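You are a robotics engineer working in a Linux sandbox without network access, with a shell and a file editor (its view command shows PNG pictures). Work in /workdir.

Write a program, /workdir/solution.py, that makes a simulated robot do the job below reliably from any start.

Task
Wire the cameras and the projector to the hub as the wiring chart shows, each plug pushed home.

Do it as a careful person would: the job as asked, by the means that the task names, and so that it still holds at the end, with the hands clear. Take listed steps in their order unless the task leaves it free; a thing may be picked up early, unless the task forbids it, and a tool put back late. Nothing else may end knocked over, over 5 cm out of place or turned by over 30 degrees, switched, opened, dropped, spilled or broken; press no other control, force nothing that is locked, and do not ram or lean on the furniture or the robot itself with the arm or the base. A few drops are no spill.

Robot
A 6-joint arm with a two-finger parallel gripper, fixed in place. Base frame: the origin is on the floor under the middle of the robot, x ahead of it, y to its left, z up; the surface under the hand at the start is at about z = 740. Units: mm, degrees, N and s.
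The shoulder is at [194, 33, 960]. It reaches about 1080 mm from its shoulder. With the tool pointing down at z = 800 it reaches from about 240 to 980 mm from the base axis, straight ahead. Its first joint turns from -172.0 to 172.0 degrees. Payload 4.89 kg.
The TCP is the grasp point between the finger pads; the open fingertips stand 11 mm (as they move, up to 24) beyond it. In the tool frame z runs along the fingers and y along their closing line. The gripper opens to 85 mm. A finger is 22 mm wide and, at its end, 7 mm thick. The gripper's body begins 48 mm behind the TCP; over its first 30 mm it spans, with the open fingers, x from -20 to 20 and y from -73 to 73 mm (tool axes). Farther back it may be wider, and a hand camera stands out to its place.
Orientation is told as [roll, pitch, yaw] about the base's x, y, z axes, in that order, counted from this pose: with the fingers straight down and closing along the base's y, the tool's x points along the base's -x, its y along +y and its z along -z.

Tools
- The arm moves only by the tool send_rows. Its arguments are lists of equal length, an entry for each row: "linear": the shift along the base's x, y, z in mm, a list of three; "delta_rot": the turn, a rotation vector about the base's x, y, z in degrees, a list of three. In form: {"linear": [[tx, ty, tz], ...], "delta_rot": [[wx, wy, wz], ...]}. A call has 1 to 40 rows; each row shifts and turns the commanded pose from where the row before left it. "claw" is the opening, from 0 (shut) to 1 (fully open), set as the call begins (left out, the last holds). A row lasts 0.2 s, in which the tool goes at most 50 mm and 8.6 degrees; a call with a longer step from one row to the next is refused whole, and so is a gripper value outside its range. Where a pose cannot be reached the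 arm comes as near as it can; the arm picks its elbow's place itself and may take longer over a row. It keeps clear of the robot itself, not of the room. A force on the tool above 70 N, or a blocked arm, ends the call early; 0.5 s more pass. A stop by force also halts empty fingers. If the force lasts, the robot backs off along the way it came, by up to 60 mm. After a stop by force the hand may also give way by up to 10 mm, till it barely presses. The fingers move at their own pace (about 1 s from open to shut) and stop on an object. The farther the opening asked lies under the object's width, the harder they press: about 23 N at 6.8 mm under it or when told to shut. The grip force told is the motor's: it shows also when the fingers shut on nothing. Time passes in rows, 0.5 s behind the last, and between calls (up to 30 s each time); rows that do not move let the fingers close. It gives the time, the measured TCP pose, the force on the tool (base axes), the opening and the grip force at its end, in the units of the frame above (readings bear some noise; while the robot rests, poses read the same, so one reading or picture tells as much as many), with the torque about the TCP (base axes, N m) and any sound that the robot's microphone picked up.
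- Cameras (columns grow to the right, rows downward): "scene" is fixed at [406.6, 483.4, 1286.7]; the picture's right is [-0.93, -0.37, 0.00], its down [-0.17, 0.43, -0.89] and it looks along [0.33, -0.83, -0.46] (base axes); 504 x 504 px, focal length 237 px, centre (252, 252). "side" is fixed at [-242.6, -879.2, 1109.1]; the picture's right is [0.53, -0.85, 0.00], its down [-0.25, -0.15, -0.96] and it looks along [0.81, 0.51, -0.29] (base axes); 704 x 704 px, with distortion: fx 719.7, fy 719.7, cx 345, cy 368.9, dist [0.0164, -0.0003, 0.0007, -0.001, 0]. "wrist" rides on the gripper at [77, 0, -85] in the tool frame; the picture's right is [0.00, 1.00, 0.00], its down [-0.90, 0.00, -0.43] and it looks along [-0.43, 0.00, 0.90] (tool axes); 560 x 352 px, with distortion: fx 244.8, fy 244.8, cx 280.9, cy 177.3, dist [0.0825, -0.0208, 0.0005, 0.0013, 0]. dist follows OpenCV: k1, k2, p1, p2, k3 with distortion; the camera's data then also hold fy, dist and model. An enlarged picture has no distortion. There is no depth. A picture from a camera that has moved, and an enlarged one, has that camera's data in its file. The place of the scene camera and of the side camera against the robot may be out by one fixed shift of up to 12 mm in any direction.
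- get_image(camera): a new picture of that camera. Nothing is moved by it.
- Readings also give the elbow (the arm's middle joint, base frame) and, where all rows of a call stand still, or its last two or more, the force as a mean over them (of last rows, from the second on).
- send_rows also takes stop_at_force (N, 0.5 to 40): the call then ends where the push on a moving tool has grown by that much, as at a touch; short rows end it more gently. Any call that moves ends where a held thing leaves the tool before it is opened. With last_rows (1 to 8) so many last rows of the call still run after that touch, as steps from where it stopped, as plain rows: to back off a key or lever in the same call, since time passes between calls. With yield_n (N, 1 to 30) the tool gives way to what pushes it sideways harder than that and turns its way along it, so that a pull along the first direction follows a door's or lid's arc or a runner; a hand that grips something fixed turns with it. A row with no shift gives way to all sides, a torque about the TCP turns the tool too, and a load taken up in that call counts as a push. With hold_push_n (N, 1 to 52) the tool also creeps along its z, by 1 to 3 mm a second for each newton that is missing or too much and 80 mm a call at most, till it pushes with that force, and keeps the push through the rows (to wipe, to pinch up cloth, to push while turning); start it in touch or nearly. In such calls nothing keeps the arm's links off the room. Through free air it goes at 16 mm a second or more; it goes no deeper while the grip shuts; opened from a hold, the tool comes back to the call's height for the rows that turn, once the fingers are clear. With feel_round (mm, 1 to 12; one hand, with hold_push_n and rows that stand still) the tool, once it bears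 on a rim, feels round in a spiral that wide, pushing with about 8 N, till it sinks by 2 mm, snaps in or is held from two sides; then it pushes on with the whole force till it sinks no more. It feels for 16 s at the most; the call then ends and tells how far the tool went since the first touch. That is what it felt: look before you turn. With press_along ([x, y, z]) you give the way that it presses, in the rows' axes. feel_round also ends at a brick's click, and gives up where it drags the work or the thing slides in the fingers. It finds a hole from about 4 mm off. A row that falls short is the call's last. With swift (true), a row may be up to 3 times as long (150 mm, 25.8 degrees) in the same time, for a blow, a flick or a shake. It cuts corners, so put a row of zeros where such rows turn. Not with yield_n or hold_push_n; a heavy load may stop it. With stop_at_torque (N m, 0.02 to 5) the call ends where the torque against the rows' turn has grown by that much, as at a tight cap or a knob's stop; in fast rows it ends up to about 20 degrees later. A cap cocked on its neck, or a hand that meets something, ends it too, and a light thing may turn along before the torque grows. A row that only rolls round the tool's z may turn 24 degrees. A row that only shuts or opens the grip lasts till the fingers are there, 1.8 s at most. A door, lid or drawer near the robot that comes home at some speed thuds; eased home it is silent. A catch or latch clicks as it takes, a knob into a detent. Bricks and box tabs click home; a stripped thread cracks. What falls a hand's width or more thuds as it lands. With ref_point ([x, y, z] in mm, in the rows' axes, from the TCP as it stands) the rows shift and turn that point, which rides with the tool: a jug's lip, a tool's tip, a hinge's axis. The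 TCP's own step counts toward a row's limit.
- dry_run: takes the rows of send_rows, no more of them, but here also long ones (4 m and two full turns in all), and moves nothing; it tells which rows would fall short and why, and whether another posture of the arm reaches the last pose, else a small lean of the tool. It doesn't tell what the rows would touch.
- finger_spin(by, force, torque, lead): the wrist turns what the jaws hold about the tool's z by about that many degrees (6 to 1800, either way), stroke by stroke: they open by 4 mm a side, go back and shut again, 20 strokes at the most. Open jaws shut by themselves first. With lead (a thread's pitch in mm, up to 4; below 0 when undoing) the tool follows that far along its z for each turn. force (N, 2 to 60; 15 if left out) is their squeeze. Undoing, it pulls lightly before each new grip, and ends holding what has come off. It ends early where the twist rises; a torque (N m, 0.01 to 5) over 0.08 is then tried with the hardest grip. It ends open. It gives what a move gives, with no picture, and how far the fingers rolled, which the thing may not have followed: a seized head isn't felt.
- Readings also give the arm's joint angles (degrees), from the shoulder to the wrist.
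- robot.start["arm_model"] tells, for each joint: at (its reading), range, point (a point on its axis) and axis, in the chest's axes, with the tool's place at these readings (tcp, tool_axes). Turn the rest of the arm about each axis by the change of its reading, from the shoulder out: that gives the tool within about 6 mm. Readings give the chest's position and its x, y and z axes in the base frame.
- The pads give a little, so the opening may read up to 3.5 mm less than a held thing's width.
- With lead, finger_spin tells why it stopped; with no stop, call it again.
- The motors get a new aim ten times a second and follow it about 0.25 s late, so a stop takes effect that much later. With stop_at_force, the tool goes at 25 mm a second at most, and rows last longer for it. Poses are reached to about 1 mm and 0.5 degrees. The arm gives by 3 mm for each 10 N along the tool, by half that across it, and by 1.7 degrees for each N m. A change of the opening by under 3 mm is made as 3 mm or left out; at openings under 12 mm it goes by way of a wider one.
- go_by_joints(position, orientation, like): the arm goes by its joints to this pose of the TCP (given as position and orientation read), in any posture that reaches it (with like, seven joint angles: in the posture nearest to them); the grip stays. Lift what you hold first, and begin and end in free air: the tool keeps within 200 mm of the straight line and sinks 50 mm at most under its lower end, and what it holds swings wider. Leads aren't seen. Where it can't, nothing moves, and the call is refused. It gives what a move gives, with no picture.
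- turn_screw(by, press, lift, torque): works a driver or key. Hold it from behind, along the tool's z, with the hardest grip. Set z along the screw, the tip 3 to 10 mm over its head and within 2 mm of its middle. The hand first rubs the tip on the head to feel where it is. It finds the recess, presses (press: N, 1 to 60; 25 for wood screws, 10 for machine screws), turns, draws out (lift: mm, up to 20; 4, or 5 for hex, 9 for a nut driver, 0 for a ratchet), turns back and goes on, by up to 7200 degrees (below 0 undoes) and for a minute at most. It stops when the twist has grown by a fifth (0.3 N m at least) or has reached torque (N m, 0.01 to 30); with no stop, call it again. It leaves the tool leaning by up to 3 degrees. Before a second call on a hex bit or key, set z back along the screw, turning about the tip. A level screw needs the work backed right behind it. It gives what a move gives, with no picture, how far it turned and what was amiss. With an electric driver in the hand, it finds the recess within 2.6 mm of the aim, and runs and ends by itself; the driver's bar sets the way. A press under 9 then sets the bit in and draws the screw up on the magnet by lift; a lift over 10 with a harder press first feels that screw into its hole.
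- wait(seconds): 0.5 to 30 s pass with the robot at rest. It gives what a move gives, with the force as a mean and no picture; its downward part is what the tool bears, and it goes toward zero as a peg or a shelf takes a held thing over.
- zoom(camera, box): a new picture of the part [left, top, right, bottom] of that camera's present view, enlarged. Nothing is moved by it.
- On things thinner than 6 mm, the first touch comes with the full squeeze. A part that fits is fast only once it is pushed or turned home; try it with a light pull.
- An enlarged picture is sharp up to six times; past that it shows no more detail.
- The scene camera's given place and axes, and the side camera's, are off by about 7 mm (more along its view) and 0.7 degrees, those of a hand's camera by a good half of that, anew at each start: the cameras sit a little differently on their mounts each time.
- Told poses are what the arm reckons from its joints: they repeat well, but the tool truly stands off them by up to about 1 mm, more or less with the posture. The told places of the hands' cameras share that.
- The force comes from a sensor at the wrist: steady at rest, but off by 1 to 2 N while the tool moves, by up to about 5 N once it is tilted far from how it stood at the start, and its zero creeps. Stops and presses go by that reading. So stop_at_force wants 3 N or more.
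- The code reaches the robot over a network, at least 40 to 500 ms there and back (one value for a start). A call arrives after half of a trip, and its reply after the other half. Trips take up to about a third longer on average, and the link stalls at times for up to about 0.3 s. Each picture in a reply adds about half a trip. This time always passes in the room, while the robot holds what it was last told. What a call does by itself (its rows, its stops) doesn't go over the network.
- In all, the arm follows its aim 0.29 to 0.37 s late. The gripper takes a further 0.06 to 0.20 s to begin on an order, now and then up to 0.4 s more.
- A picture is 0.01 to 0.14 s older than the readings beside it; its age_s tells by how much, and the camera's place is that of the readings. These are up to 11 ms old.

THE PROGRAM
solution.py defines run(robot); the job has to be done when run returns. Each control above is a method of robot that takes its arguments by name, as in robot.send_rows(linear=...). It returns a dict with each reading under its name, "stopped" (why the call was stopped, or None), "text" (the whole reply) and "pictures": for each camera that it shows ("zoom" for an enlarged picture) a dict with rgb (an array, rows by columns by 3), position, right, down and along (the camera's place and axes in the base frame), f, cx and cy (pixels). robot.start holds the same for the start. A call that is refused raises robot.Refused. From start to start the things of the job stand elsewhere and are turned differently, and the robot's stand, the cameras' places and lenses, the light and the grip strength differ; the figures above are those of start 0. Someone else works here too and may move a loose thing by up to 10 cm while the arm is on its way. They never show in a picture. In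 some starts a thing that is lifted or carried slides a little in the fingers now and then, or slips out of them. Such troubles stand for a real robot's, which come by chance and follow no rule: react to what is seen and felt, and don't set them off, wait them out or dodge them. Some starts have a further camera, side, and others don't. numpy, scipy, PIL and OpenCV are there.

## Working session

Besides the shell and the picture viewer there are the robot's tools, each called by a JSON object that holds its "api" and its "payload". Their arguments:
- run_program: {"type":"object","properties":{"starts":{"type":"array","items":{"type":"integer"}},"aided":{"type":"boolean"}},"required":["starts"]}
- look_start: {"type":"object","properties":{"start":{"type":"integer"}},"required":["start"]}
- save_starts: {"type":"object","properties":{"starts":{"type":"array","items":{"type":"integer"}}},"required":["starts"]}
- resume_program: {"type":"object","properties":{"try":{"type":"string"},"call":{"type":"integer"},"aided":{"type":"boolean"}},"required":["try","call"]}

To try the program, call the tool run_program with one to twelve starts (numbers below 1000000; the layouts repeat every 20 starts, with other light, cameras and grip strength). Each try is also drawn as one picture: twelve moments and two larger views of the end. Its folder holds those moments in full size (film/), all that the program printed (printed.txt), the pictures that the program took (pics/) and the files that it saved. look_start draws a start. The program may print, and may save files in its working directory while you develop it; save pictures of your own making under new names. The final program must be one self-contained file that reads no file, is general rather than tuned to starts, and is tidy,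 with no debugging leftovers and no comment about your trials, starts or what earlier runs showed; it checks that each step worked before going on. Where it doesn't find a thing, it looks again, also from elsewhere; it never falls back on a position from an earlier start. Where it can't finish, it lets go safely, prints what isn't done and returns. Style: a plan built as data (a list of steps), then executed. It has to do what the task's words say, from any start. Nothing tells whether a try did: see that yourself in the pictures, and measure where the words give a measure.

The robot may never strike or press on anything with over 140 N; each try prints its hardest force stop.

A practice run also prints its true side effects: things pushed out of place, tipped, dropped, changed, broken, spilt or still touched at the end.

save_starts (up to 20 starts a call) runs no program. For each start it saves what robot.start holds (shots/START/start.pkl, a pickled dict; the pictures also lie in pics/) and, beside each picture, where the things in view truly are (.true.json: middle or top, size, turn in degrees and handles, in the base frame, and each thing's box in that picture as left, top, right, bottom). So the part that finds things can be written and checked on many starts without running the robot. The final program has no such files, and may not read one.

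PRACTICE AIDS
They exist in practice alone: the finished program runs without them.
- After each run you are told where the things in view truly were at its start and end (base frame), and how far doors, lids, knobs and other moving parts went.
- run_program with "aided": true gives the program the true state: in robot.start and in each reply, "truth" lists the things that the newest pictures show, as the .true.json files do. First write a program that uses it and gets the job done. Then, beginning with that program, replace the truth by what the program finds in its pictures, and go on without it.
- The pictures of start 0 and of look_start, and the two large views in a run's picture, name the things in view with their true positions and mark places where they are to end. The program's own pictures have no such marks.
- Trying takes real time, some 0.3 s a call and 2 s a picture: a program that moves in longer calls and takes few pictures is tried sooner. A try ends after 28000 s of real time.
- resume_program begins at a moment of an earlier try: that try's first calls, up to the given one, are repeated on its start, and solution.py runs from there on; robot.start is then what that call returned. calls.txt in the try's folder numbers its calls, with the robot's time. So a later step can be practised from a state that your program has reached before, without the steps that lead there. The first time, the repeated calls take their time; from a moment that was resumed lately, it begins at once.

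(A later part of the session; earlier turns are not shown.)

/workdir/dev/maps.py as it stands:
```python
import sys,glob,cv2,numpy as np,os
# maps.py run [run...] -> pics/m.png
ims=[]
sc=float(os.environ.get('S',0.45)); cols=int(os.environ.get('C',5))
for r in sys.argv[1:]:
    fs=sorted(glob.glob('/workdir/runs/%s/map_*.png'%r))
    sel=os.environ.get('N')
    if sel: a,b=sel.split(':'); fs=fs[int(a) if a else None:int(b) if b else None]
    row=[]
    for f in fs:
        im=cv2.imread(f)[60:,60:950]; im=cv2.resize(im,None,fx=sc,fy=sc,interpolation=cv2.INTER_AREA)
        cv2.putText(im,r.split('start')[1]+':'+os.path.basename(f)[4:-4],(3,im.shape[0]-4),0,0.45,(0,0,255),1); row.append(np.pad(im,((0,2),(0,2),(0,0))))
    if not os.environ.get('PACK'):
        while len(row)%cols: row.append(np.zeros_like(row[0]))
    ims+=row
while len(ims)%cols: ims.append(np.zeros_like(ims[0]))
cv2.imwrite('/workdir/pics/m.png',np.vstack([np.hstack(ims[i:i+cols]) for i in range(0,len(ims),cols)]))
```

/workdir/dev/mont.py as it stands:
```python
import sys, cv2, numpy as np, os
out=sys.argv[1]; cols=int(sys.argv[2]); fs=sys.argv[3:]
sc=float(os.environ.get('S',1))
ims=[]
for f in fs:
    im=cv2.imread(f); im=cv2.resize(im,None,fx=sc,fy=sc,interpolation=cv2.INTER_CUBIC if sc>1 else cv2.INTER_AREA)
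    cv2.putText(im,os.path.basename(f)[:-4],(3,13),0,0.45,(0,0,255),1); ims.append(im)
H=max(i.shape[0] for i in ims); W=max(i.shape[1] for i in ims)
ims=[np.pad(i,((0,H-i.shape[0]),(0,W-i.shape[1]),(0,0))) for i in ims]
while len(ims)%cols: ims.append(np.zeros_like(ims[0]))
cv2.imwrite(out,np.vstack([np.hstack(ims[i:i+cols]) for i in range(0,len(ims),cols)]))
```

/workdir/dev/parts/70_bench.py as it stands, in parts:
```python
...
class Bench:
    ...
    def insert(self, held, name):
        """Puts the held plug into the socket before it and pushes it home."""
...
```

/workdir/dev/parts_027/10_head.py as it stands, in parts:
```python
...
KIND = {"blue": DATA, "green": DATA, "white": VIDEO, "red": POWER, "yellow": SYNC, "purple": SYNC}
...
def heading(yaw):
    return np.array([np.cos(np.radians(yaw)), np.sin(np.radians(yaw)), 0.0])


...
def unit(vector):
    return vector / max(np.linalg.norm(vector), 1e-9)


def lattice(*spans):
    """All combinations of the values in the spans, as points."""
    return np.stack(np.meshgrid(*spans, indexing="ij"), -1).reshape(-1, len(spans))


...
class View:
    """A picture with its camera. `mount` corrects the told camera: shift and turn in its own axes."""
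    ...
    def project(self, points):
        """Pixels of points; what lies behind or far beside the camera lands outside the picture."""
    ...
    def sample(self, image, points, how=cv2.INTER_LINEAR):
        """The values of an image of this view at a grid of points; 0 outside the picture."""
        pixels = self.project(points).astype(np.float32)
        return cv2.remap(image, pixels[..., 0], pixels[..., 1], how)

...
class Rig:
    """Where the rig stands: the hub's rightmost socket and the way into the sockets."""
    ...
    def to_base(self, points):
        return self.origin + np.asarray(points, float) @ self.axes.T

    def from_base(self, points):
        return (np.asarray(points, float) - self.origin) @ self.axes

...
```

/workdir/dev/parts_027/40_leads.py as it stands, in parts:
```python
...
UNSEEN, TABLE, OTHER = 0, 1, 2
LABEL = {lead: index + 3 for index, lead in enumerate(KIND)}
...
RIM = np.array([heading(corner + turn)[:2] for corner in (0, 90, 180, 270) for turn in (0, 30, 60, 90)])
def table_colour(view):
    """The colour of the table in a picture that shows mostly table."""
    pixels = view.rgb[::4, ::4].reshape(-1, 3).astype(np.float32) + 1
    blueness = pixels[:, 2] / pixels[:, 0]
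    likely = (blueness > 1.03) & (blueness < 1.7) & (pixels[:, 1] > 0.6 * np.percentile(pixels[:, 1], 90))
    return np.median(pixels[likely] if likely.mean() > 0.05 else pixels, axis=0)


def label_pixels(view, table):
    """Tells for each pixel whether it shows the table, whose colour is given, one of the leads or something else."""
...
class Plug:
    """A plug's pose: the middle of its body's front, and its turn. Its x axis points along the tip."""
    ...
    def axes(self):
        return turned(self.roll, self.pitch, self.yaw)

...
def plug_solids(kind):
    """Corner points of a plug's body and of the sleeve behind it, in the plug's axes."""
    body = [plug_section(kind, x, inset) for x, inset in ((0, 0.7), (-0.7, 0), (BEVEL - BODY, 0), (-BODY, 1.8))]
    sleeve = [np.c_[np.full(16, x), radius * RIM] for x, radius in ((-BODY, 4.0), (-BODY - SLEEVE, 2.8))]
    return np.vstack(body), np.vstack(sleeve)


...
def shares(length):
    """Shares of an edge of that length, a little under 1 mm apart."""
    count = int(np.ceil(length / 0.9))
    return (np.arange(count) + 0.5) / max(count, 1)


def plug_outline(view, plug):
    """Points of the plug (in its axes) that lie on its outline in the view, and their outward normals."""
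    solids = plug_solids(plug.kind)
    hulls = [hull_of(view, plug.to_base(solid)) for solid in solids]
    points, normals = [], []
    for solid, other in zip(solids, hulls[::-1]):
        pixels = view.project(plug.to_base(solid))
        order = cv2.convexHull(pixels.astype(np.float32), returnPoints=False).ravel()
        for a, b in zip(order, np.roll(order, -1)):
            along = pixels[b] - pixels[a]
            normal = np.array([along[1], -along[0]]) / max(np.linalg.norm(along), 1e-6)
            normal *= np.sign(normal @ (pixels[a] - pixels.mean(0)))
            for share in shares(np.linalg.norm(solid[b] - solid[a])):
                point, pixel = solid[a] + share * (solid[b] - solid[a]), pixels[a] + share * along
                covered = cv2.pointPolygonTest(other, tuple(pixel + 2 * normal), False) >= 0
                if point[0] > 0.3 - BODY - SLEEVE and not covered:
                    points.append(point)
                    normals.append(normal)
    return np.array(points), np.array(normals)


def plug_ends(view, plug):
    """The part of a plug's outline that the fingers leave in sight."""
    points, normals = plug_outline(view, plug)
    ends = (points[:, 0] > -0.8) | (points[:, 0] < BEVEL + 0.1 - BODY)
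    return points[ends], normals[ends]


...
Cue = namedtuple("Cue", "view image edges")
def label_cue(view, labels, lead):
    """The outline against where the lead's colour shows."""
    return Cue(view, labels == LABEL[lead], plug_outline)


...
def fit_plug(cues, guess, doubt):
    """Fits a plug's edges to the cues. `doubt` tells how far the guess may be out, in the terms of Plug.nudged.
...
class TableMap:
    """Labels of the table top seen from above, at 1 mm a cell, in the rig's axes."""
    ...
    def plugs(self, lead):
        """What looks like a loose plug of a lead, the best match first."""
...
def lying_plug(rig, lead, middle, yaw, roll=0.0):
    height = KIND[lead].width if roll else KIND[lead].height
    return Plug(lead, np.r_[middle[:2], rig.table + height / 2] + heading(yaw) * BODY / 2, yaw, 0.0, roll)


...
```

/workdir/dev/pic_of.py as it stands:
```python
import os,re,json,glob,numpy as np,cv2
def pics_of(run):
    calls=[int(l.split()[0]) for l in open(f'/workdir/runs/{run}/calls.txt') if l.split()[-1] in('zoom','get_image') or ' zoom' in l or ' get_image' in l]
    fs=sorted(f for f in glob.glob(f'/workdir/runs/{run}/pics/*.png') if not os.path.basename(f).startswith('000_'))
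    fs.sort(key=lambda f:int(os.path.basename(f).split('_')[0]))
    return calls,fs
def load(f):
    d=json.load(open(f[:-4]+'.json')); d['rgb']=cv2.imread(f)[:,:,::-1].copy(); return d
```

View /workdir/pics/m.png

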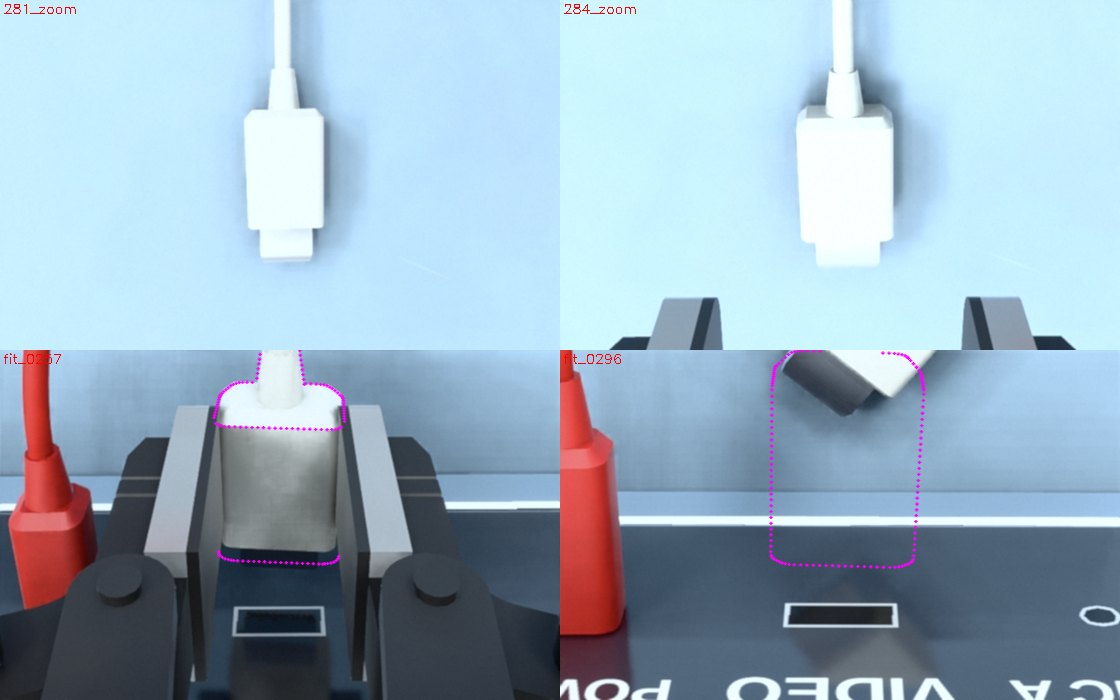

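```bash
cd /workdir; cat > dev/t_white.py <<'E'
exec(open('/workdir/dev/t_hand.py').read().split('RUNS=')[0])
run='027_start163'
d=pickle.load(open(f'/workdir/runs/{run}/rig.pkl','rb')); rig=Rig(d['origin'],d['yaw'])
PAL=np.array([[0,0,0],[120,140,160],[50,50,50]]+[{'blue':[0,0,255],'green':[0,200,0],'white':[255,255,255],'red':[255,0,0],'yellow':[255,220,0],'purple':[190,0,255]}[k] for k in KIND],np.uint8)
rows=[]
for f in ('281','284'):
    v=View(load(f'/workdir/runs/{run}/pics/{f}_zoom.png'),d['mount']); L=label_pixels(v,table_colour(v)); print(table_colour(v),np.mean(v.rgb[...,1]>=253))
    im=PAL[L].copy(); im2=v.rgb.copy()
    for z,col in((6,(0,255,0)),(12.2,(255,0,255))):
        p=Plug('white',rig.to_base([-191.5,76.2,z-45])+14*heading(rig.yaw-89),rig.yaw-89,0,0)
        for u in v.project(p.to_base(plug_outline(v,p)[0])):
            for i in (im,im2): cv2.circle(i,tuple(np.round(u*8).astype(int)),5,col,-1,cv2.LINE_AA,3)
    rows.append(np.hstack([cv2.resize(i[40:290,200:370],None,fx=2,fy=2) for i in (im,im2)]))
cv2.imwrite('/workdir/pics/m.png',np.hstack(rows)[:,:,::-1])
E
python3 dev/t_white.py; grep -h 'inspect white' runs/02[0147]_*/log.txt | awk '{print $6, $8, $9}' | sort | uniq -c | sort -k1 -n -r | head -40
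```

```text
[194. 234. 256.] 0.05416326530612245
[203. 244. 256.] 0.07546428571428572
     95 6.0] p0.0 r0.0)
      1 9.9] p-0.7 r34.3)
      1 8.0] p3.7 r-0.0)
      1 7.9] p1.0 r-0.6)
      1 7.8] p4.2 r3.7)
      1 7.8] p2.9 r0.1)
      1 7.8] p0.5 r-0.2)
      1 12.2] p-2.0 r-3.5)
      1 11.5] p-5.7 r-0.7)
      1 11.3] p0.9 r36.9)
      1 11.2] p4.1 r44.2)
      1 11.1] p10.3 r18.5)
      1 10.4] p1.4 r43.0)
      1 10.3] p1.5 r38.6)
      1 10.3] p0.4 r41.5)
      1 10.0] p16.4 r0.1)
```

View /workdir/pics/m.png

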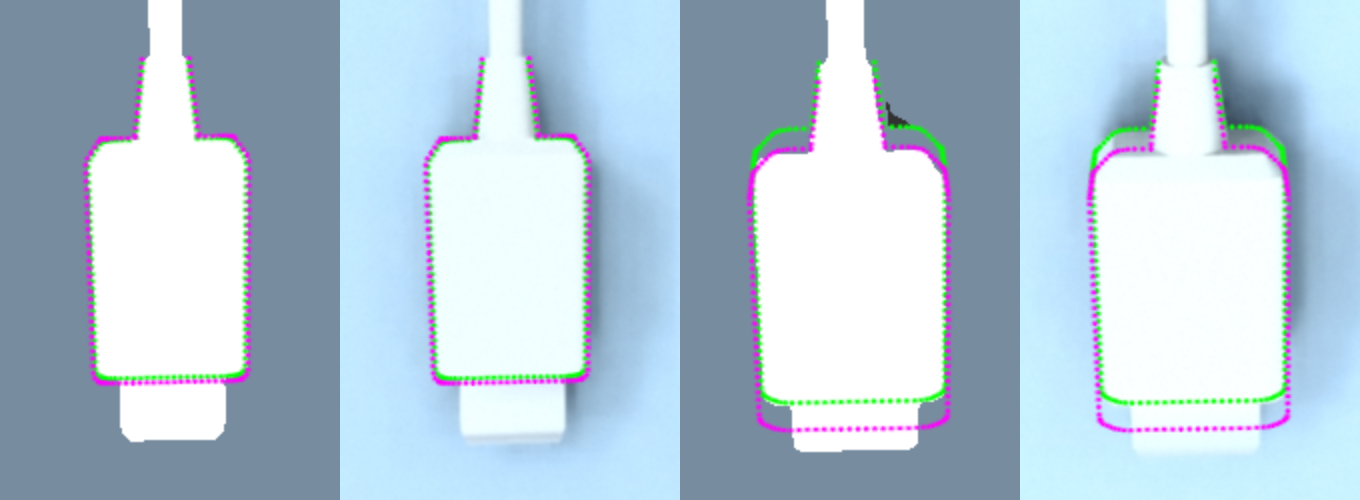

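```bash
cd /workdir; nproc; cat > dev/t_insp.py <<'E'
exec(open('/workdir/dev/t_hand.py').read().split('RUNS=')[0])
def insp_cases(runs):
    for run in runs:
        c,f=pics_of(run)
        if len(c)!=len(f): continue
        m=dict(zip(c,f))
        d=pickle.load(open(f'/workdir/runs/{run}/rig.pkl','rb')); rig=Rig(d['origin'],d['yaw'])
        L=open(f'/workdir/runs/{run}/log.txt').read().split('\n')
        for i,l in enumerate(L):
            g=re.match(r'\[(\d+) \d+s\] inspect (\w+)\((\[.*\]) y(\S+) p(\S+) r(\S+)\)',l)
            if not g: continue
            n=int(g[1]); k=n
            while k in m: k-=1
            g2=[m[j] for j in range(k+1,n+1)]; k-=2
            g1=[]
            while k in m: g1.append(m[k]); k-=1
            if not g1: continue
            after=[x for x in L[i+1:i+60] if x.startswith('[')]
            nxt=[]
            for x in after:
                if 'inspect' in x or 'survey' in x: break
                nxt.append(x)
            pk=[x for x in nxt if '] pick' in x]; ih=[x for x in nxt if '] in_hand' in x]
            yield dict(run=run,n=n,lead=g[2],mid=eval(g[3]),ypr=[float(g[j]) for j in(4,5,6)],f=(g1,g2),rig=rig,mount=d['mount'],pick=pk[:1],hand=ih[:1])
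def sights_of(c):
    out=[]
    for fs in c['f']:
        p=min((load(f) for f in fs),key=lambda p:np.mean(p['rgb'][...,1]>=253)); v=View(p,c['mount']); out.append((v,label_pixels(v,table_colour(v))))
    return out
def rough_of(c,s):
    near=TableMap(c['rig'],s[:1]).plugs(c['lead']); mid=c['rig'].to_base(np.array(c['mid'])-[0,0,45])
    return min(near,key=lambda p:np.linalg.norm(p.middle-mid)) if near else None
RUNS=sorted(os.path.basename(r) for r in glob.glob('/workdir/runs/02[0147]_start*'))
def show(p,rig): return 'z%.1f p%.1f r%.1f'%(rig.from_base(p.middle)[2]+45,p.pitch,p.roll)
E
cat > dev/t_insp1.py <<'E'
exec(open('/workdir/dev/t_insp.py').read())
from multiprocessing import Pool
C=[c for c in insp_cases(RUNS) if c['lead']=='white' or (c['mid'][2]>6.2 and abs(c['ypr'][2])<25 and c['pick'])]
def job(i):
    c=C[i]; s=sights_of(c); r=rough_of(c,s)
    if r is None: return None
    cues=[label_cue(v,l,c['lead']) for v,l in s]
    a,sa=fit_plug(cues,r,[5,5,4,10,8,12]); b,sb=fit_plug(cues,lying_plug(c['rig'],r.lead,r.middle,r.yaw),[5,5,.1,10,.1,.1])
    return i,show(a,c['rig']),sa,sb
with Pool(4) as P: R=[r for r in P.map(job,range(len(C))) if r]
flat=[r for r in R if C[r[0]]['mid'][2]<6.2]
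print('flat white: free z',np.round(np.percentile([float(r[1].split()[0][1:]) for r in flat],[0,10,50,90,100]),1),'share free',np.round(np.percentile([r[2] for r in flat],[0,10,50,90,100]),2),'free-table',np.round(np.percentile([r[2]-r[3] for r in flat],[0,10,50,90,100]),2))
for i,a,sa,sb in R:
    c=C[i]
    if c['mid'][2]>6.2: print(c['run'],c['n'],c['lead'],c['mid'][2],c['ypr'][1:],'|',a,'%.2f table %.2f'%(sa,sb),'|',*[x.split('(')[-1][:32] for x in c['pick']+c['hand']])
E
time python3 dev/t_insp1.py
```

```text
2
flat white: free z [5.2 5.7 6.4 7.  7.5] share free [0.74 0.86 0.89 0.91 0.95] free-table [-0.01 -0.    0.    0.01  0.04]
020_start64 454 green 11.9 [28.9, -0.4] | z6.7 p7.5 r-0.7 0.80 table 0.78 | [18.43, -0.0, -19.36] y0.0 p3.8  [18.56, 0.41, -19.23] y-0.5 p3.4
020_start69 606 blue 9.4 [-4.1, 4.3] | z9.4 p-4.1 r4.3 1.00 table 0.80 | [17.02, 0.0, -18.29] y0.0 p-0.1  [16.36, -0.05, -16.74] y-0.2 p-6
020_start77 214 white 8.0 [3.7, -0.0] | z7.7 p1.1 r0.5 0.85 table 0.83 | [17.18, 0.0, -18.48] y0.0 p0.1 r [15.53, 0.45, -17.64] y-0.1 p-4.
021_start83 779 blue 13.1 [29.2, -0.0] | z7.7 p7.0 r-0.6 0.80 table 0.74 | [20.24, -0.0, -22.59] y0.0 p4.4  [19.1, 0.04, -22.03] y0.2 p2.7 r
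021_start87 675 blue 9.3 [15.7, -0.0] | z9.3 p15.7 r-0.0 1.00 table 0.78 | [18.28, 0.0, -17.52] y0.0 p0.1 r [18.46, 0.42, -17.44] y-0.0 p0.1
021_start89 207 white 7.8 [2.9, 0.1] | z7.8 p2.9 r0.1 0.92 table 0.85 | [17.69, 0.0, -17.02] y0.0 p-0.2  [16.98, 0.22, -16.21] y0.4 p-3.9
021_start89 734 blue 6.5 [-5.9, 0.1] | z6.5 p-5.9 r0.1 1.00 table 0.91 | [17.56, 0.0, -20.05] y0.0 p-0.3  [17.53, 0.16, -19.33] y-0.5 p-2.
021_start93 208 white 7.8 [4.2, 3.7] | z7.2 p-0.1 r-0.5 0.83 table 0.83 | [17.79, -0.0, -19.11] y0.0 p-0.2 [17.42, -0.14, -17.89] y0.5 p-5.
024_start103 196 white 7.9 [1.0, -0.6] | z7.9 p1.0 r-0.6 0.77 table 0.72 | [17.1, 0.0, -17.93] y0.0 p0.3 r0 [16.66, 0.36, -17.48] y-0.0 p-1.
024_start103 2006 blue 7.3 [5.1, -0.7] | z7.3 p5.1 r-0.7 1.00 table 0.94 | [17.8, -0.0, -18.43] y0.0 p-0.1  [18.94, 0.24, -18.55] y-0.4 p1.4
024_start109 398 green 7.2 [-0.2, 0.7] | z7.2 p-0.2 r0.7 1.00 table 0.97 | [17.61, -0.0, -18.43] y0.0 p0.4  [16.45, 0.18, -18.6] y0.2 p0.3 r
024_start84 450 green 12.7 [32.6, 0.3] | z5.4 p2.2 r-0.7 0.73 table 0.72 | [17.71, -0.0, -20.69] y0.0 p7.7  [16.81, -0.27, -20.95] y-0.2 p8.
027_start149 574 blue 10.9 [-5.0, 10.0] | z10.9 p-5.0 r10.0 1.00 table 0.73 | [17.65, 0.0, -18.72] y0.0 p-0.0  [16.84, -0.45, -17.45] y0.1 p-5.
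027_start159 201 white 7.8 [0.5, -0.2] | z7.6 p-0.2 r-0.3 0.89 table 0.86 | [17.33, -0.0, -17.91] y0.0 p0.1  [16.55, -0.16, -17.74] y0.1 p-0.
027_start159 498 green 7.2 [-0.9, 0.0] | z7.2 p-0.9 r0.0 1.00 table 0.99 | [17.57, -0.0, -18.1] y0.0 p-0.1  [16.15, 0.18, -17.52] y0.3 p-2.9
027_start163 242 white 12.2 [-2.0, -3.5] | z12.2 p-2.0 r-3.5 0.83 table 0.76 | [16.92, -0.0, -18.23] y0.0 p0.3  [13.39, 0.1, -19.98] y-0.3 p4.1 
027_start163 455 white 10.0 [16.4, 0.1] | z10.0 p16.4 r0.1 1.00 table 0.75 |
027_start163 490 white 11.1 [10.3, 18.5] | z11.1 p10.3 r18.5 0.95 table 0.68 |
027_start163 526 white 9.9 [-0.7, 34.3] | z11.4 p-0.9 r-1.4 0.62 table 0.63 | [24.35, 0.0, -21.29] y0.0 p-0.1  [541 1076s] in_hand TROUBLE the 
027_start163 568 white 10.3 [0.4, 41.5] | z4.6 p2.6 r126.8 0.55 table 0.58 | [574 1138s] pick TROUBLE the fin
027_start163 1001 blue 8.5 [0.1, -23.1] | z8.5 p0.1 r-23.1 0.99 table 0.74 | [1007 2069s] pick TROUBLE the fi
027_start163 1237 white 10.3 [1.5, 38.6] | z12.7 p1.4 r-5.5 0.82 table 0.69 |
027_start163 1265 white 11.3 [0.9, 36.9] | z11.8 p2.0 r-8.8 0.81 table 0.74 | [1271 2585s] pick TROUBLE the fi
027_start163 1318 white 11.2 [4.1, 44.2] | z11.0 p6.3 r0.2 0.71 table 0.63 | [1324 2699s] pick TROUBLE the fi
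027_start163 1342 white 10.4 [1.4, 43.0] | z10.7 p0.3 r-0.9 0.69 table 0.57 | [1348 2747s] pick TROUBLE the fi
027_start163 1395 white 11.5 [-5.7, -0.7] | z7.3 p3.7 r0.7 0.80 table 0.77 | [17.51, -0.0, -18.45] y0.0 p0.1  [1410 2878s] in_hand TROUBLE the
real	0m41.253s
user	1m17.266s
sys	0m2.412s
```

```bash
cd /workdir; cat > dev/t_insp2.py <<'E'
exec(open('/workdir/dev/t_insp.py').read())
from multiprocessing import Pool
import inspect as _i
_src=open('/workdir/dev/parts/40_leads.py').read()
_f=_src[_src.index('def plug_outline'):_src.index('def plug_ends')].replace('def plug_outline(view, plug)','def lit_outline(view, plug, least=0.4)').replace('    solids = plug_solids(plug.kind)\n','''    facing = RIM @ plug.axes[2, 1:] > least
    solids = [solid[np.resize(facing, len(solid))] for solid in plug_solids(plug.kind)]
''')
exec(_f)
C=[c for c in insp_cases(RUNS) if c['lead']=='white']
def job(i):
    c=C[i]; s=sights_of(c); r=rough_of(c,s)
    if r is None: return None
    out=[]
    for edges in (plug_outline,partial(lit_outline,least=-0.1),partial(lit_outline,least=0.4),partial(lit_outline,least=0.7)):
        cues=[Cue(v,l==LABEL['white'],edges) for v,l in s]
        best=(None,0)
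        for roll in ([0] if abs(c['ypr'][2])<10 else [0,90,35,-35]):
            best=max(best,fit_plug(cues,replace(r,roll=r.roll+roll),[5,5,4,10,8,12]),key=itemgetter(1))
        a,sa=best; out.append([c['rig'].from_base(a.middle)[2]+45,a.pitch,a.roll,sa])
    return i,np.array(out)
with Pool(2) as P: R=[r for r in P.map(job,range(len(C))) if r]
flat=np.array([r[1] for r in R if C[r[0]]['mid'][2]<8.1])
for k in range(4): print(k,*[(n,np.round(np.percentile(flat[:,k,j],[0,10,50,90,100]),2 if j==3 else 1).tolist()) for j,n in enumerate('zprs')])
for i,o in R:
    c=C[i]
    if c['mid'][2]>8.1: print(c['run'],c['n'],' | '.join('%.1f %.0f %.0f %.2f'%tuple(x) for x in o))
E
time python3 dev/t_insp2.py
```

```text
0 ('z', [5.2, 5.8, 6.4, 7.1, 7.9]) ('p', [-2.7, -1.5, -0.2, 0.6, 2.9]) ('r', [-3.0, -0.9, 0.0, 0.7, 1.7]) ('s', [0.74, 0.85, 0.89, 0.91, 0.95])
1 ('z', [4.8, 5.3, 5.9, 6.7, 7.5]) ('p', [-4.3, -3.7, -2.2, -0.8, 0.6]) ('r', [-3.1, -0.7, 0.2, 0.7, 2.0]) ('s', [0.71, 0.85, 0.88, 0.9, 0.95])
2 ('z', [3.2, 3.7, 4.5, 5.4, 11.0]) ('p', [-12.0, -10.5, -8.3, -3.3, -0.6]) ('r', [-14.3, -0.6, 0.0, 0.8, 3.8]) ('s', [0.59, 0.79, 0.84, 0.86, 0.96])
3 ('z', [2.8, 3.3, 4.1, 6.2, 13.5]) ('p', [-13.2, -10.8, -9.2, -0.2, 17.0]) ('r', [-6.5, -0.9, -0.1, 0.8, 1.6]) ('s', [0.47, 0.55, 0.6, 0.65, 0.82])
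027_start163 242 12.2 -2 -3 0.83 | 9.0 11 -0 0.88 | 6.5 1 -1 0.88 | 7.1 6 -1 0.68
027_start163 455 10.0 16 0 1.00 | 9.1 12 0 0.97 | 6.9 1 1 0.94 | 6.5 3 1 0.72
027_start163 490 11.1 10 18 0.95 | 10.5 6 17 0.90 | 9.7 7 -29 0.77 | 9.7 2 27 0.45
027_start163 526 9.9 -1 34 0.85 | 9.8 -1 34 0.84 | 9.0 -2 33 0.83 | 7.0 -3 -5 0.49
027_start163 568 10.1 0 42 0.82 | 9.6 -1 43 0.77 | 8.9 -1 42 0.73 | 3.8 -1 133 0.49
027_start163 1237 10.4 2 37 0.91 | 9.9 1 39 0.93 | 9.5 1 36 0.93 | 9.1 -1 41 0.51
027_start163 1265 11.3 1 37 0.91 | 10.9 0 38 0.92 | 10.6 0 36 0.90 | 10.2 -2 42 0.50
027_start163 1318 11.1 4 44 0.86 | 10.9 3 44 0.85 | 10.9 5 42 0.84 | 10.2 2 46 0.57
027_start163 1342 10.4 1 43 0.73 | 10.0 1 44 0.73 | 9.9 3 40 0.72 | 8.0 -2 40 0.48
027_start163 1395 7.3 4 1 0.80 | 8.6 10 3 0.88 | 6.1 1 1 0.88 | 6.6 6 0 0.65
real	1m2.559s
user	1m58.097s
sys	0m2.162s
```

```bash
cd /workdir; cat > dev/t_insp3.py <<'E'
exec(open('/workdir/dev/t_insp.py').read())
from multiprocessing import Pool
def tip_end(view, plug):
    kind = plug.kind
    points = lattice([kind.tip], kind.tip_width * (shares(kind.tip_width) - 0.5), [np.sign(plug.axes[2, 2]) * kind.tip_height / 2])
    here, ahead = view.project(plug.to_base([[kind.tip, 0, 0], [kind.tip + 1, 0, 0]]))
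    return points, np.tile(unit(ahead - here), (len(points), 1))
C=[c for c in insp_cases(RUNS) if c['lead']=='white']
def job(i):
    c=C[i]; s=sights_of(c); r=rough_of(c,s)
    if r is None: return None
    out=[]
    for edges in ([plug_outline],[plug_outline,tip_end]):
        cues=[Cue(v,l==LABEL['white'],e) for v,l in s for e in edges]
        best=(None,0)
        for roll in ([0] if abs(c['ypr'][2])<10 else [0,90,35,-35]):
            best=max(best,fit_plug(cues,replace(r,roll=r.roll+roll),[5,5,4,10,8,12]),key=itemgetter(1))
        a,sa=best; out.append([c['rig'].from_base(a.middle)[2]+45,a.pitch,a.roll,sa])
    return i,np.array(out),[round(float(table_colour(v)[2])) for v,l in s]
with Pool(2) as P: R=[r for r in P.map(job,range(len(C))) if r]
flat=np.array([r[1] for r in R if C[r[0]]['mid'][2]<8.1])
for k in range(2): print(k,*[(n,np.round(np.percentile(flat[:,k,j],[0,10,50,90,100]),2 if j==3 else 1).tolist()) for j,n in enumerate('zprs')])
for i,o,t in R:
    c=C[i]
    if c['mid'][2]>6.1 or max(t)>250: print(c['run'],c['n'],t,' | '.join('%.1f %.0f %.0f %.2f'%tuple(x) for x in o))
E
time python3 dev/t_insp3.py
```

```text
0 ('z', [5.2, 5.8, 6.4, 7.1, 7.9]) ('p', [-2.7, -1.5, -0.2, 0.6, 2.9]) ('r', [-3.0, -0.9, 0.0, 0.7, 1.7]) ('s', [0.74, 0.85, 0.89, 0.91, 0.95])
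1 ('z', [5.0, 5.6, 6.4, 7.2, 7.8]) ('p', [-0.1, 2.5, 3.5, 4.3, 6.5]) ('r', [-2.8, -0.8, 0.1, 0.7, 3.3]) ('s', [0.7, 0.85, 0.9, 0.91, 0.95])
020_start62 232 [256, 252] 6.4 -2 -0 0.89 | 6.4 3 1 0.90
020_start71 157 [255, 246] 6.6 -1 1 0.90 | 6.8 3 1 0.91
020_start71 207 [251, 256] 7.0 1 -0 0.86 | 6.7 5 -1 0.88
020_start75 204 [255, 244] 6.8 -1 -1 0.87 | 6.9 3 -1 0.89
020_start77 164 [241, 254] 6.3 -1 1 0.87 | 6.5 4 0 0.89
020_start77 214 [254, 255] 7.7 1 1 0.85 | 7.6 6 -0 0.88
021_start118 202 [256, 229] 6.5 -1 0 0.90 | 6.8 4 0 0.90
021_start83 209 [256, 249] 6.4 0 -0 0.85 | 6.2 3 -1 0.84
021_start83 255 [256, 256] 6.4 0 -1 0.86 | 6.4 5 -1 0.87
021_start86 207 [241, 256] 6.1 -0 0 0.89 | 5.8 4 -0 0.91
021_start89 207 [248, 256] 7.8 3 0 0.92 | 7.8 1 0 0.88
021_start90 207 [234, 255] 6.8 -1 -0 0.89 | 6.7 3 0 0.90
021_start93 158 [227, 256] 7.2 -1 1 0.91 | 7.0 6 0 0.85
021_start93 208 [255, 231] 7.2 -0 -1 0.83 | 7.3 6 -1 0.86
021_start96 210 [256, 250] 6.1 -2 0 0.89 | 6.1 3 0 0.90
024_start103 196 [211, 207] 7.9 1 -1 0.77 | 7.7 4 -2 0.77
024_start109 205 [227, 252] 6.0 -1 -0 0.89 | 5.8 3 0 0.90
024_start127 176 [246, 254] 5.6 -1 0 0.89 | 5.5 3 0 0.91
024_start127 232 [256, 256] 6.1 -0 0 0.93 | 6.1 -0 0 0.84
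024_start91 211 [256, 256] 6.3 -1 0 0.88 | 6.4 3 0 0.90
024_start97 212 [251, 239] 6.3 -0 -0 0.87 | 6.4 4 1 0.88
024_start99 204 [250, 256] 5.8 -0 -1 0.89 | 5.6 4 1 0.90
027_start147 204 [255, 245] 6.5 -0 -0 0.89 | 6.6 4 -0 0.91
027_start156 212 [256, 244] 5.6 -2 0 0.90 | 5.6 3 0 0.90
027_start159 201 [213, 228] 7.6 -0 -0 0.89 | 7.7 4 0 0.90
027_start162 198 [254, 226] 5.9 -2 1 0.88 | 5.8 3 1 0.90
027_start163 196 [256, 255] 6.3 1 0 0.90 | 6.5 5 -1 0.89
027_start163 242 [256, 256] 12.2 -2 -3 0.83 | 9.2 11 -1 0.85
027_start163 355 [256, 243] 5.9 0 2 0.74 | 6.1 2 3 0.70
027_start163 455 [243, 239] 10.0 16 0 1.00 | 10.0 16 0 0.90
027_start163 490 [255, 256] 11.1 10 18 0.95 | 11.1 11 18 0.86
027_start163 526 [256, 252] 9.9 -1 34 0.85 | 9.9 -1 34 0.76
027_start163 568 [252, 256] 10.1 0 42 0.82 | 10.1 0 42 0.74
027_start163 1204 [256, 239] 6.5 -3 -2 0.81 | 6.7 4 -3 0.80
027_start163 1237 [241, 256] 10.4 2 37 0.91 | 10.5 3 38 0.85
027_start163 1265 [256, 256] 11.3 1 37 0.91 | 11.3 1 37 0.82
027_start163 1318 [250, 256] 11.1 4 44 0.86 | 11.1 4 44 0.78
027_start163 1342 [238, 255] 10.4 1 43 0.73 | 10.2 17 38 0.68
027_start163 1395 [256, 256] 7.3 4 1 0.80 | 7.2 6 1 0.82
027_start163 1437 [256, 256] 7.0 -1 -3 0.86 | 7.3 5 0 0.86
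027_start169 205 [256, 249] 6.0 -2 0 0.90 | 6.1 3 0 0.90
027_start179 204 [256, 244] 5.8 -2 0 0.89 | 6.1 3 -0 0.90
real	0m42.647s
user	1m20.292s
sys	0m2.017s
```

```bash
cd /workdir; python3 - <<'E'
import sys; sys.path.insert(0,'dev')
from pic_of import *
c,f=pics_of('027_start143'); m=dict(zip(c,f))
import subprocess
subprocess.run(['python3','dev/mont.py','pics/m2.png','3',m[584],m[587],m[617],m[670],m[761],m[837]])
E
PACK=1 S=0.42 C=4 N=11:23 python3 dev/maps.py 027_start143; python3 - <<'E'
import cv2,numpy as np
a=cv2.imread('/workdir/pics/m2.png'); b=cv2.imread('/workdir/pics/m.png'); a=cv2.resize(a,(b.shape[1],int(a.shape[0]*b.shape[1]/a.shape[1])))
cv2.imwrite('/workdir/pics/m.png',np.vstack([a,b]))
E
```

```text
(no output)
```

View /workdir/pics/m.png

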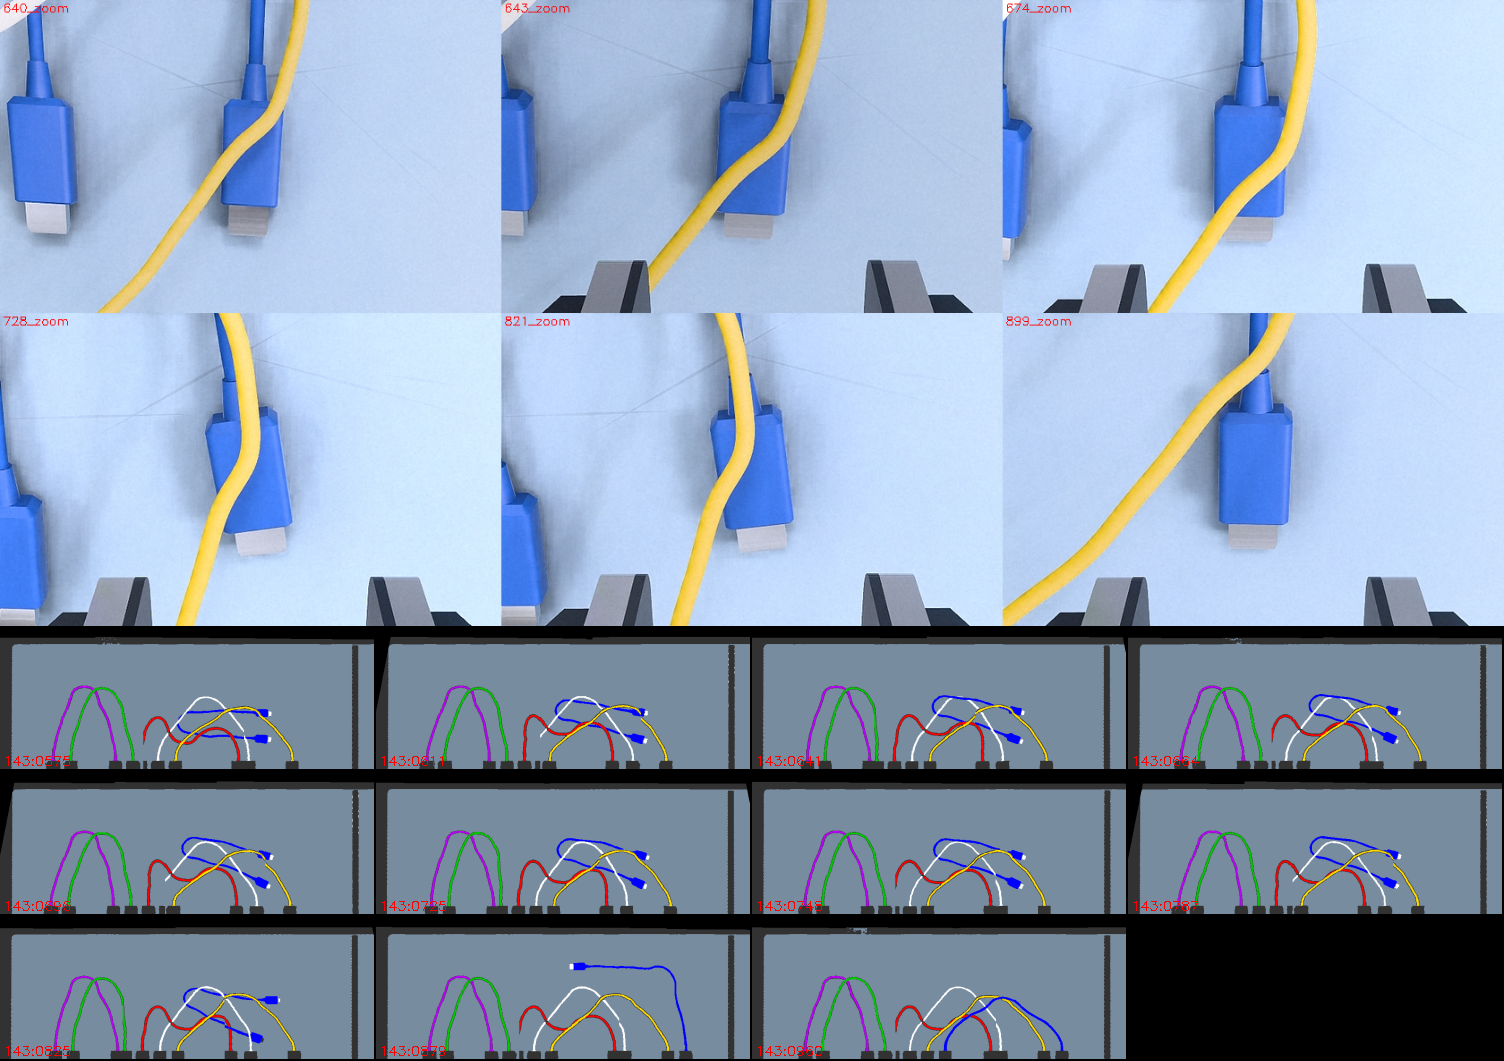

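```bash
cd /workdir; awk '/^\[702 /{p=1} /^\[748 /{p=0} p' runs/027_start143/log.txt | grep -v '  fit' | cut -c1-150; awk '/^\[966 /{p=1} /^\[1010 /{p=0} p' runs/027_start163/log.txt | grep -v '  fit' | cut -c1-150; cat > dev/t_cov.py <<'E'
exec(open('/workdir/dev/t_insp.py').read())
from multiprocessing import Pool
C=list(insp_cases(RUNS))
def job(i):
    c=C[i]; c=dict(c,f=c['f'][:1]); (v,l),=sights_of(c); rig=c['rig']
    p=Plug(c['lead'],np.zeros(3),c['ypr'][0]+rig.yaw,*c['ypr'][1:]); p.front=rig.to_base(np.array(c['mid'])-[0,0,45])+p.axes[:,0]*14
    o=v.sample(l,p.to_base(lattice(np.arange(-25,-1),[-3,0,3],[0]))[:,None],cv2.INTER_NEAREST)
    return float(np.mean((o>OTHER)&(o!=LABEL[c['lead']])))
with Pool(2) as P: R=P.map(job,range(len(C)))
print(len(C))
for c,r in zip(C,R):
    if r>0: print(c['run'],c['n'],c['lead'],round(r,2),'picked' if c['pick'] else '', 'inserted' if c['hand'] else '')
E
python3 dev/t_cov.py; python3 - <<'E'
import sys; sys.path.insert(0,'/workdir/dev')
from pic_of import *
c,f=pics_of('027_start143'); m=dict(zip(c,f)); c,f=pics_of('027_start163'); m2=dict(zip(c,f))
import subprocess
subprocess.run(['python3','dev/mont.py','pics/m.png','3',m[705],m[728],m2[969]])
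E
```

```text
[702 1338s] inspect blue([-74.8, 353.7, 5.5] y62 p0.0 r0.0)
[702 1338s] least_crowded None
[702 1338s] least_crowded [-111.0, 278.0, 24.0] y68 p0 r0 open 14 crowd 0.142
[705 1341s] least_crowded [-114.0, 270.0, 24.0] y74 p0 r0 open 14 crowd 0.123
[705 1341s] cord width 4.16 lift 0
     . 709 send [-113.6, 270.49, 27.02] [-0.1, 0.5, 73.5] F [0.3, -0.3, 1.7] w 13.9 stopped in row 6: the force on the tool changed by as much as was 
[713 1355s] take TROUBLE the fingers shut to 0.0 mm instead of 4 mm
[713 1355s] pull_out TROUBLE the fingers shut to 0.0 mm instead of 4 mm
[716 1360s] put_back 
[725 1372s] survey 
[725 1372s] loose_ends blue([-74.0, 353.0, 5.5] y66 p0.0 r0.0)>HUB DATA A blue([-141.0, 360.0, 5.5] y66 p0.0 r0.0)>CAMERA A DATA
[725 1372s] least_crowded [-174.0, 234.0, 24.0] y83 p0 r0 open 14 crowd 0.137
[728 1378s] least_crowded [-174.0, 250.0, 24.0] y84 p0 r0 open 14 crowd 0.124
[728 1378s] cord width 4.36 lift 0
     . 732 send [-174.16, 250.36, 27.42] [0.0, 0.1, 84.5] F [-0.3, -0.7, 1.5] w 13.9 stopped in row 5: the force on the tool changed by as much as was
[736 1392s] take TROUBLE the fingers shut to 0.0 mm instead of 4 mm
[736 1392s] pull_out TROUBLE the fingers shut to 0.0 mm instead of 4 mm
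[739 1397s] put_back 
[966 1993s] inspect blue([-205.7, -23.4, 8.5] y-106 p0.0 r90.0)
[966 1993s] least_crowded None
[966 1993s] least_crowded [-168.0, 218.0, 24.0] y58 p0 r0 open 14 crowd 0.000
[969 2000s] least_crowded [-168.0, 218.0, 24.0] y58 p0 r0 open 14 crowd 0.000
[969 2000s] cord width 4.36 lift 0
     . 973 send [-167.87, 217.75, 27.89] [0.1, -0.2, 57.6] F [1.4, 1.6, 1.3] w 14.3 stopped in row 4: the force on the tool changed by as much as was 
[977 2015s] take TROUBLE the fingers shut to 0.0 mm instead of 4 mm
[977 2015s] pull_out TROUBLE the fingers shut to 0.0 mm instead of 4 mm
[980 2021s] put_back 
[989 2034s] survey 
[989 2034s] loose_ends blue([-150.0, 298.0, 5.5] y72 p0.0 r0.0)>HUB DATA A blue([-206.0, -24.0, 8.5] y-114 p0.0 r90.0)>CAMERA A DATA
[995 2045s] inspect blue([-204.8, -23.1, 8.5] y-111 p0.0 r90.0)
[995 2045s] least_crowded None
[1001 2057s] inspect blue([-150.8, 296.8, 8.5] y74 p0.1 r-23.1)
[1001 2057s] least_crowded [-162.6, 296.6, 34.9] y74 p0 r-23 open 27 crowd 0.000
[1007 2069s] take TROUBLE the fingers shut to 0.0 mm instead of 17 mm
[1007 2069s] pick TROUBLE the fingers shut to 0.0 mm instead of 17 mm
756
020_start69 564 blue 0.42  
021_start83 619 blue 0.25  
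021_start89 562 blue 0.38  
024_start103 578 blue 0.21  
024_start109 552 blue 0.46  
024_start127 763 blue 0.51 picked 
024_start127 802 blue 0.14 picked 
024_start127 836 blue 0.03 picked 
024_start127 952 blue 0.24 picked 
027_start143 587 blue 0.24 picked 
027_start143 617 blue 0.26 picked 
027_start143 670 blue 0.21 picked 
027_start143 761 blue 0.08 picked 
027_start143 831 blue 0.15  
027_start149 532 blue 0.53  
027_start162 534 blue 0.21  
027_start163 568 white 0.17 picked 
027_start163 676 purple 0.06  
027_start163 924 blue 0.04  
027_start169 542 blue 0.4  
```

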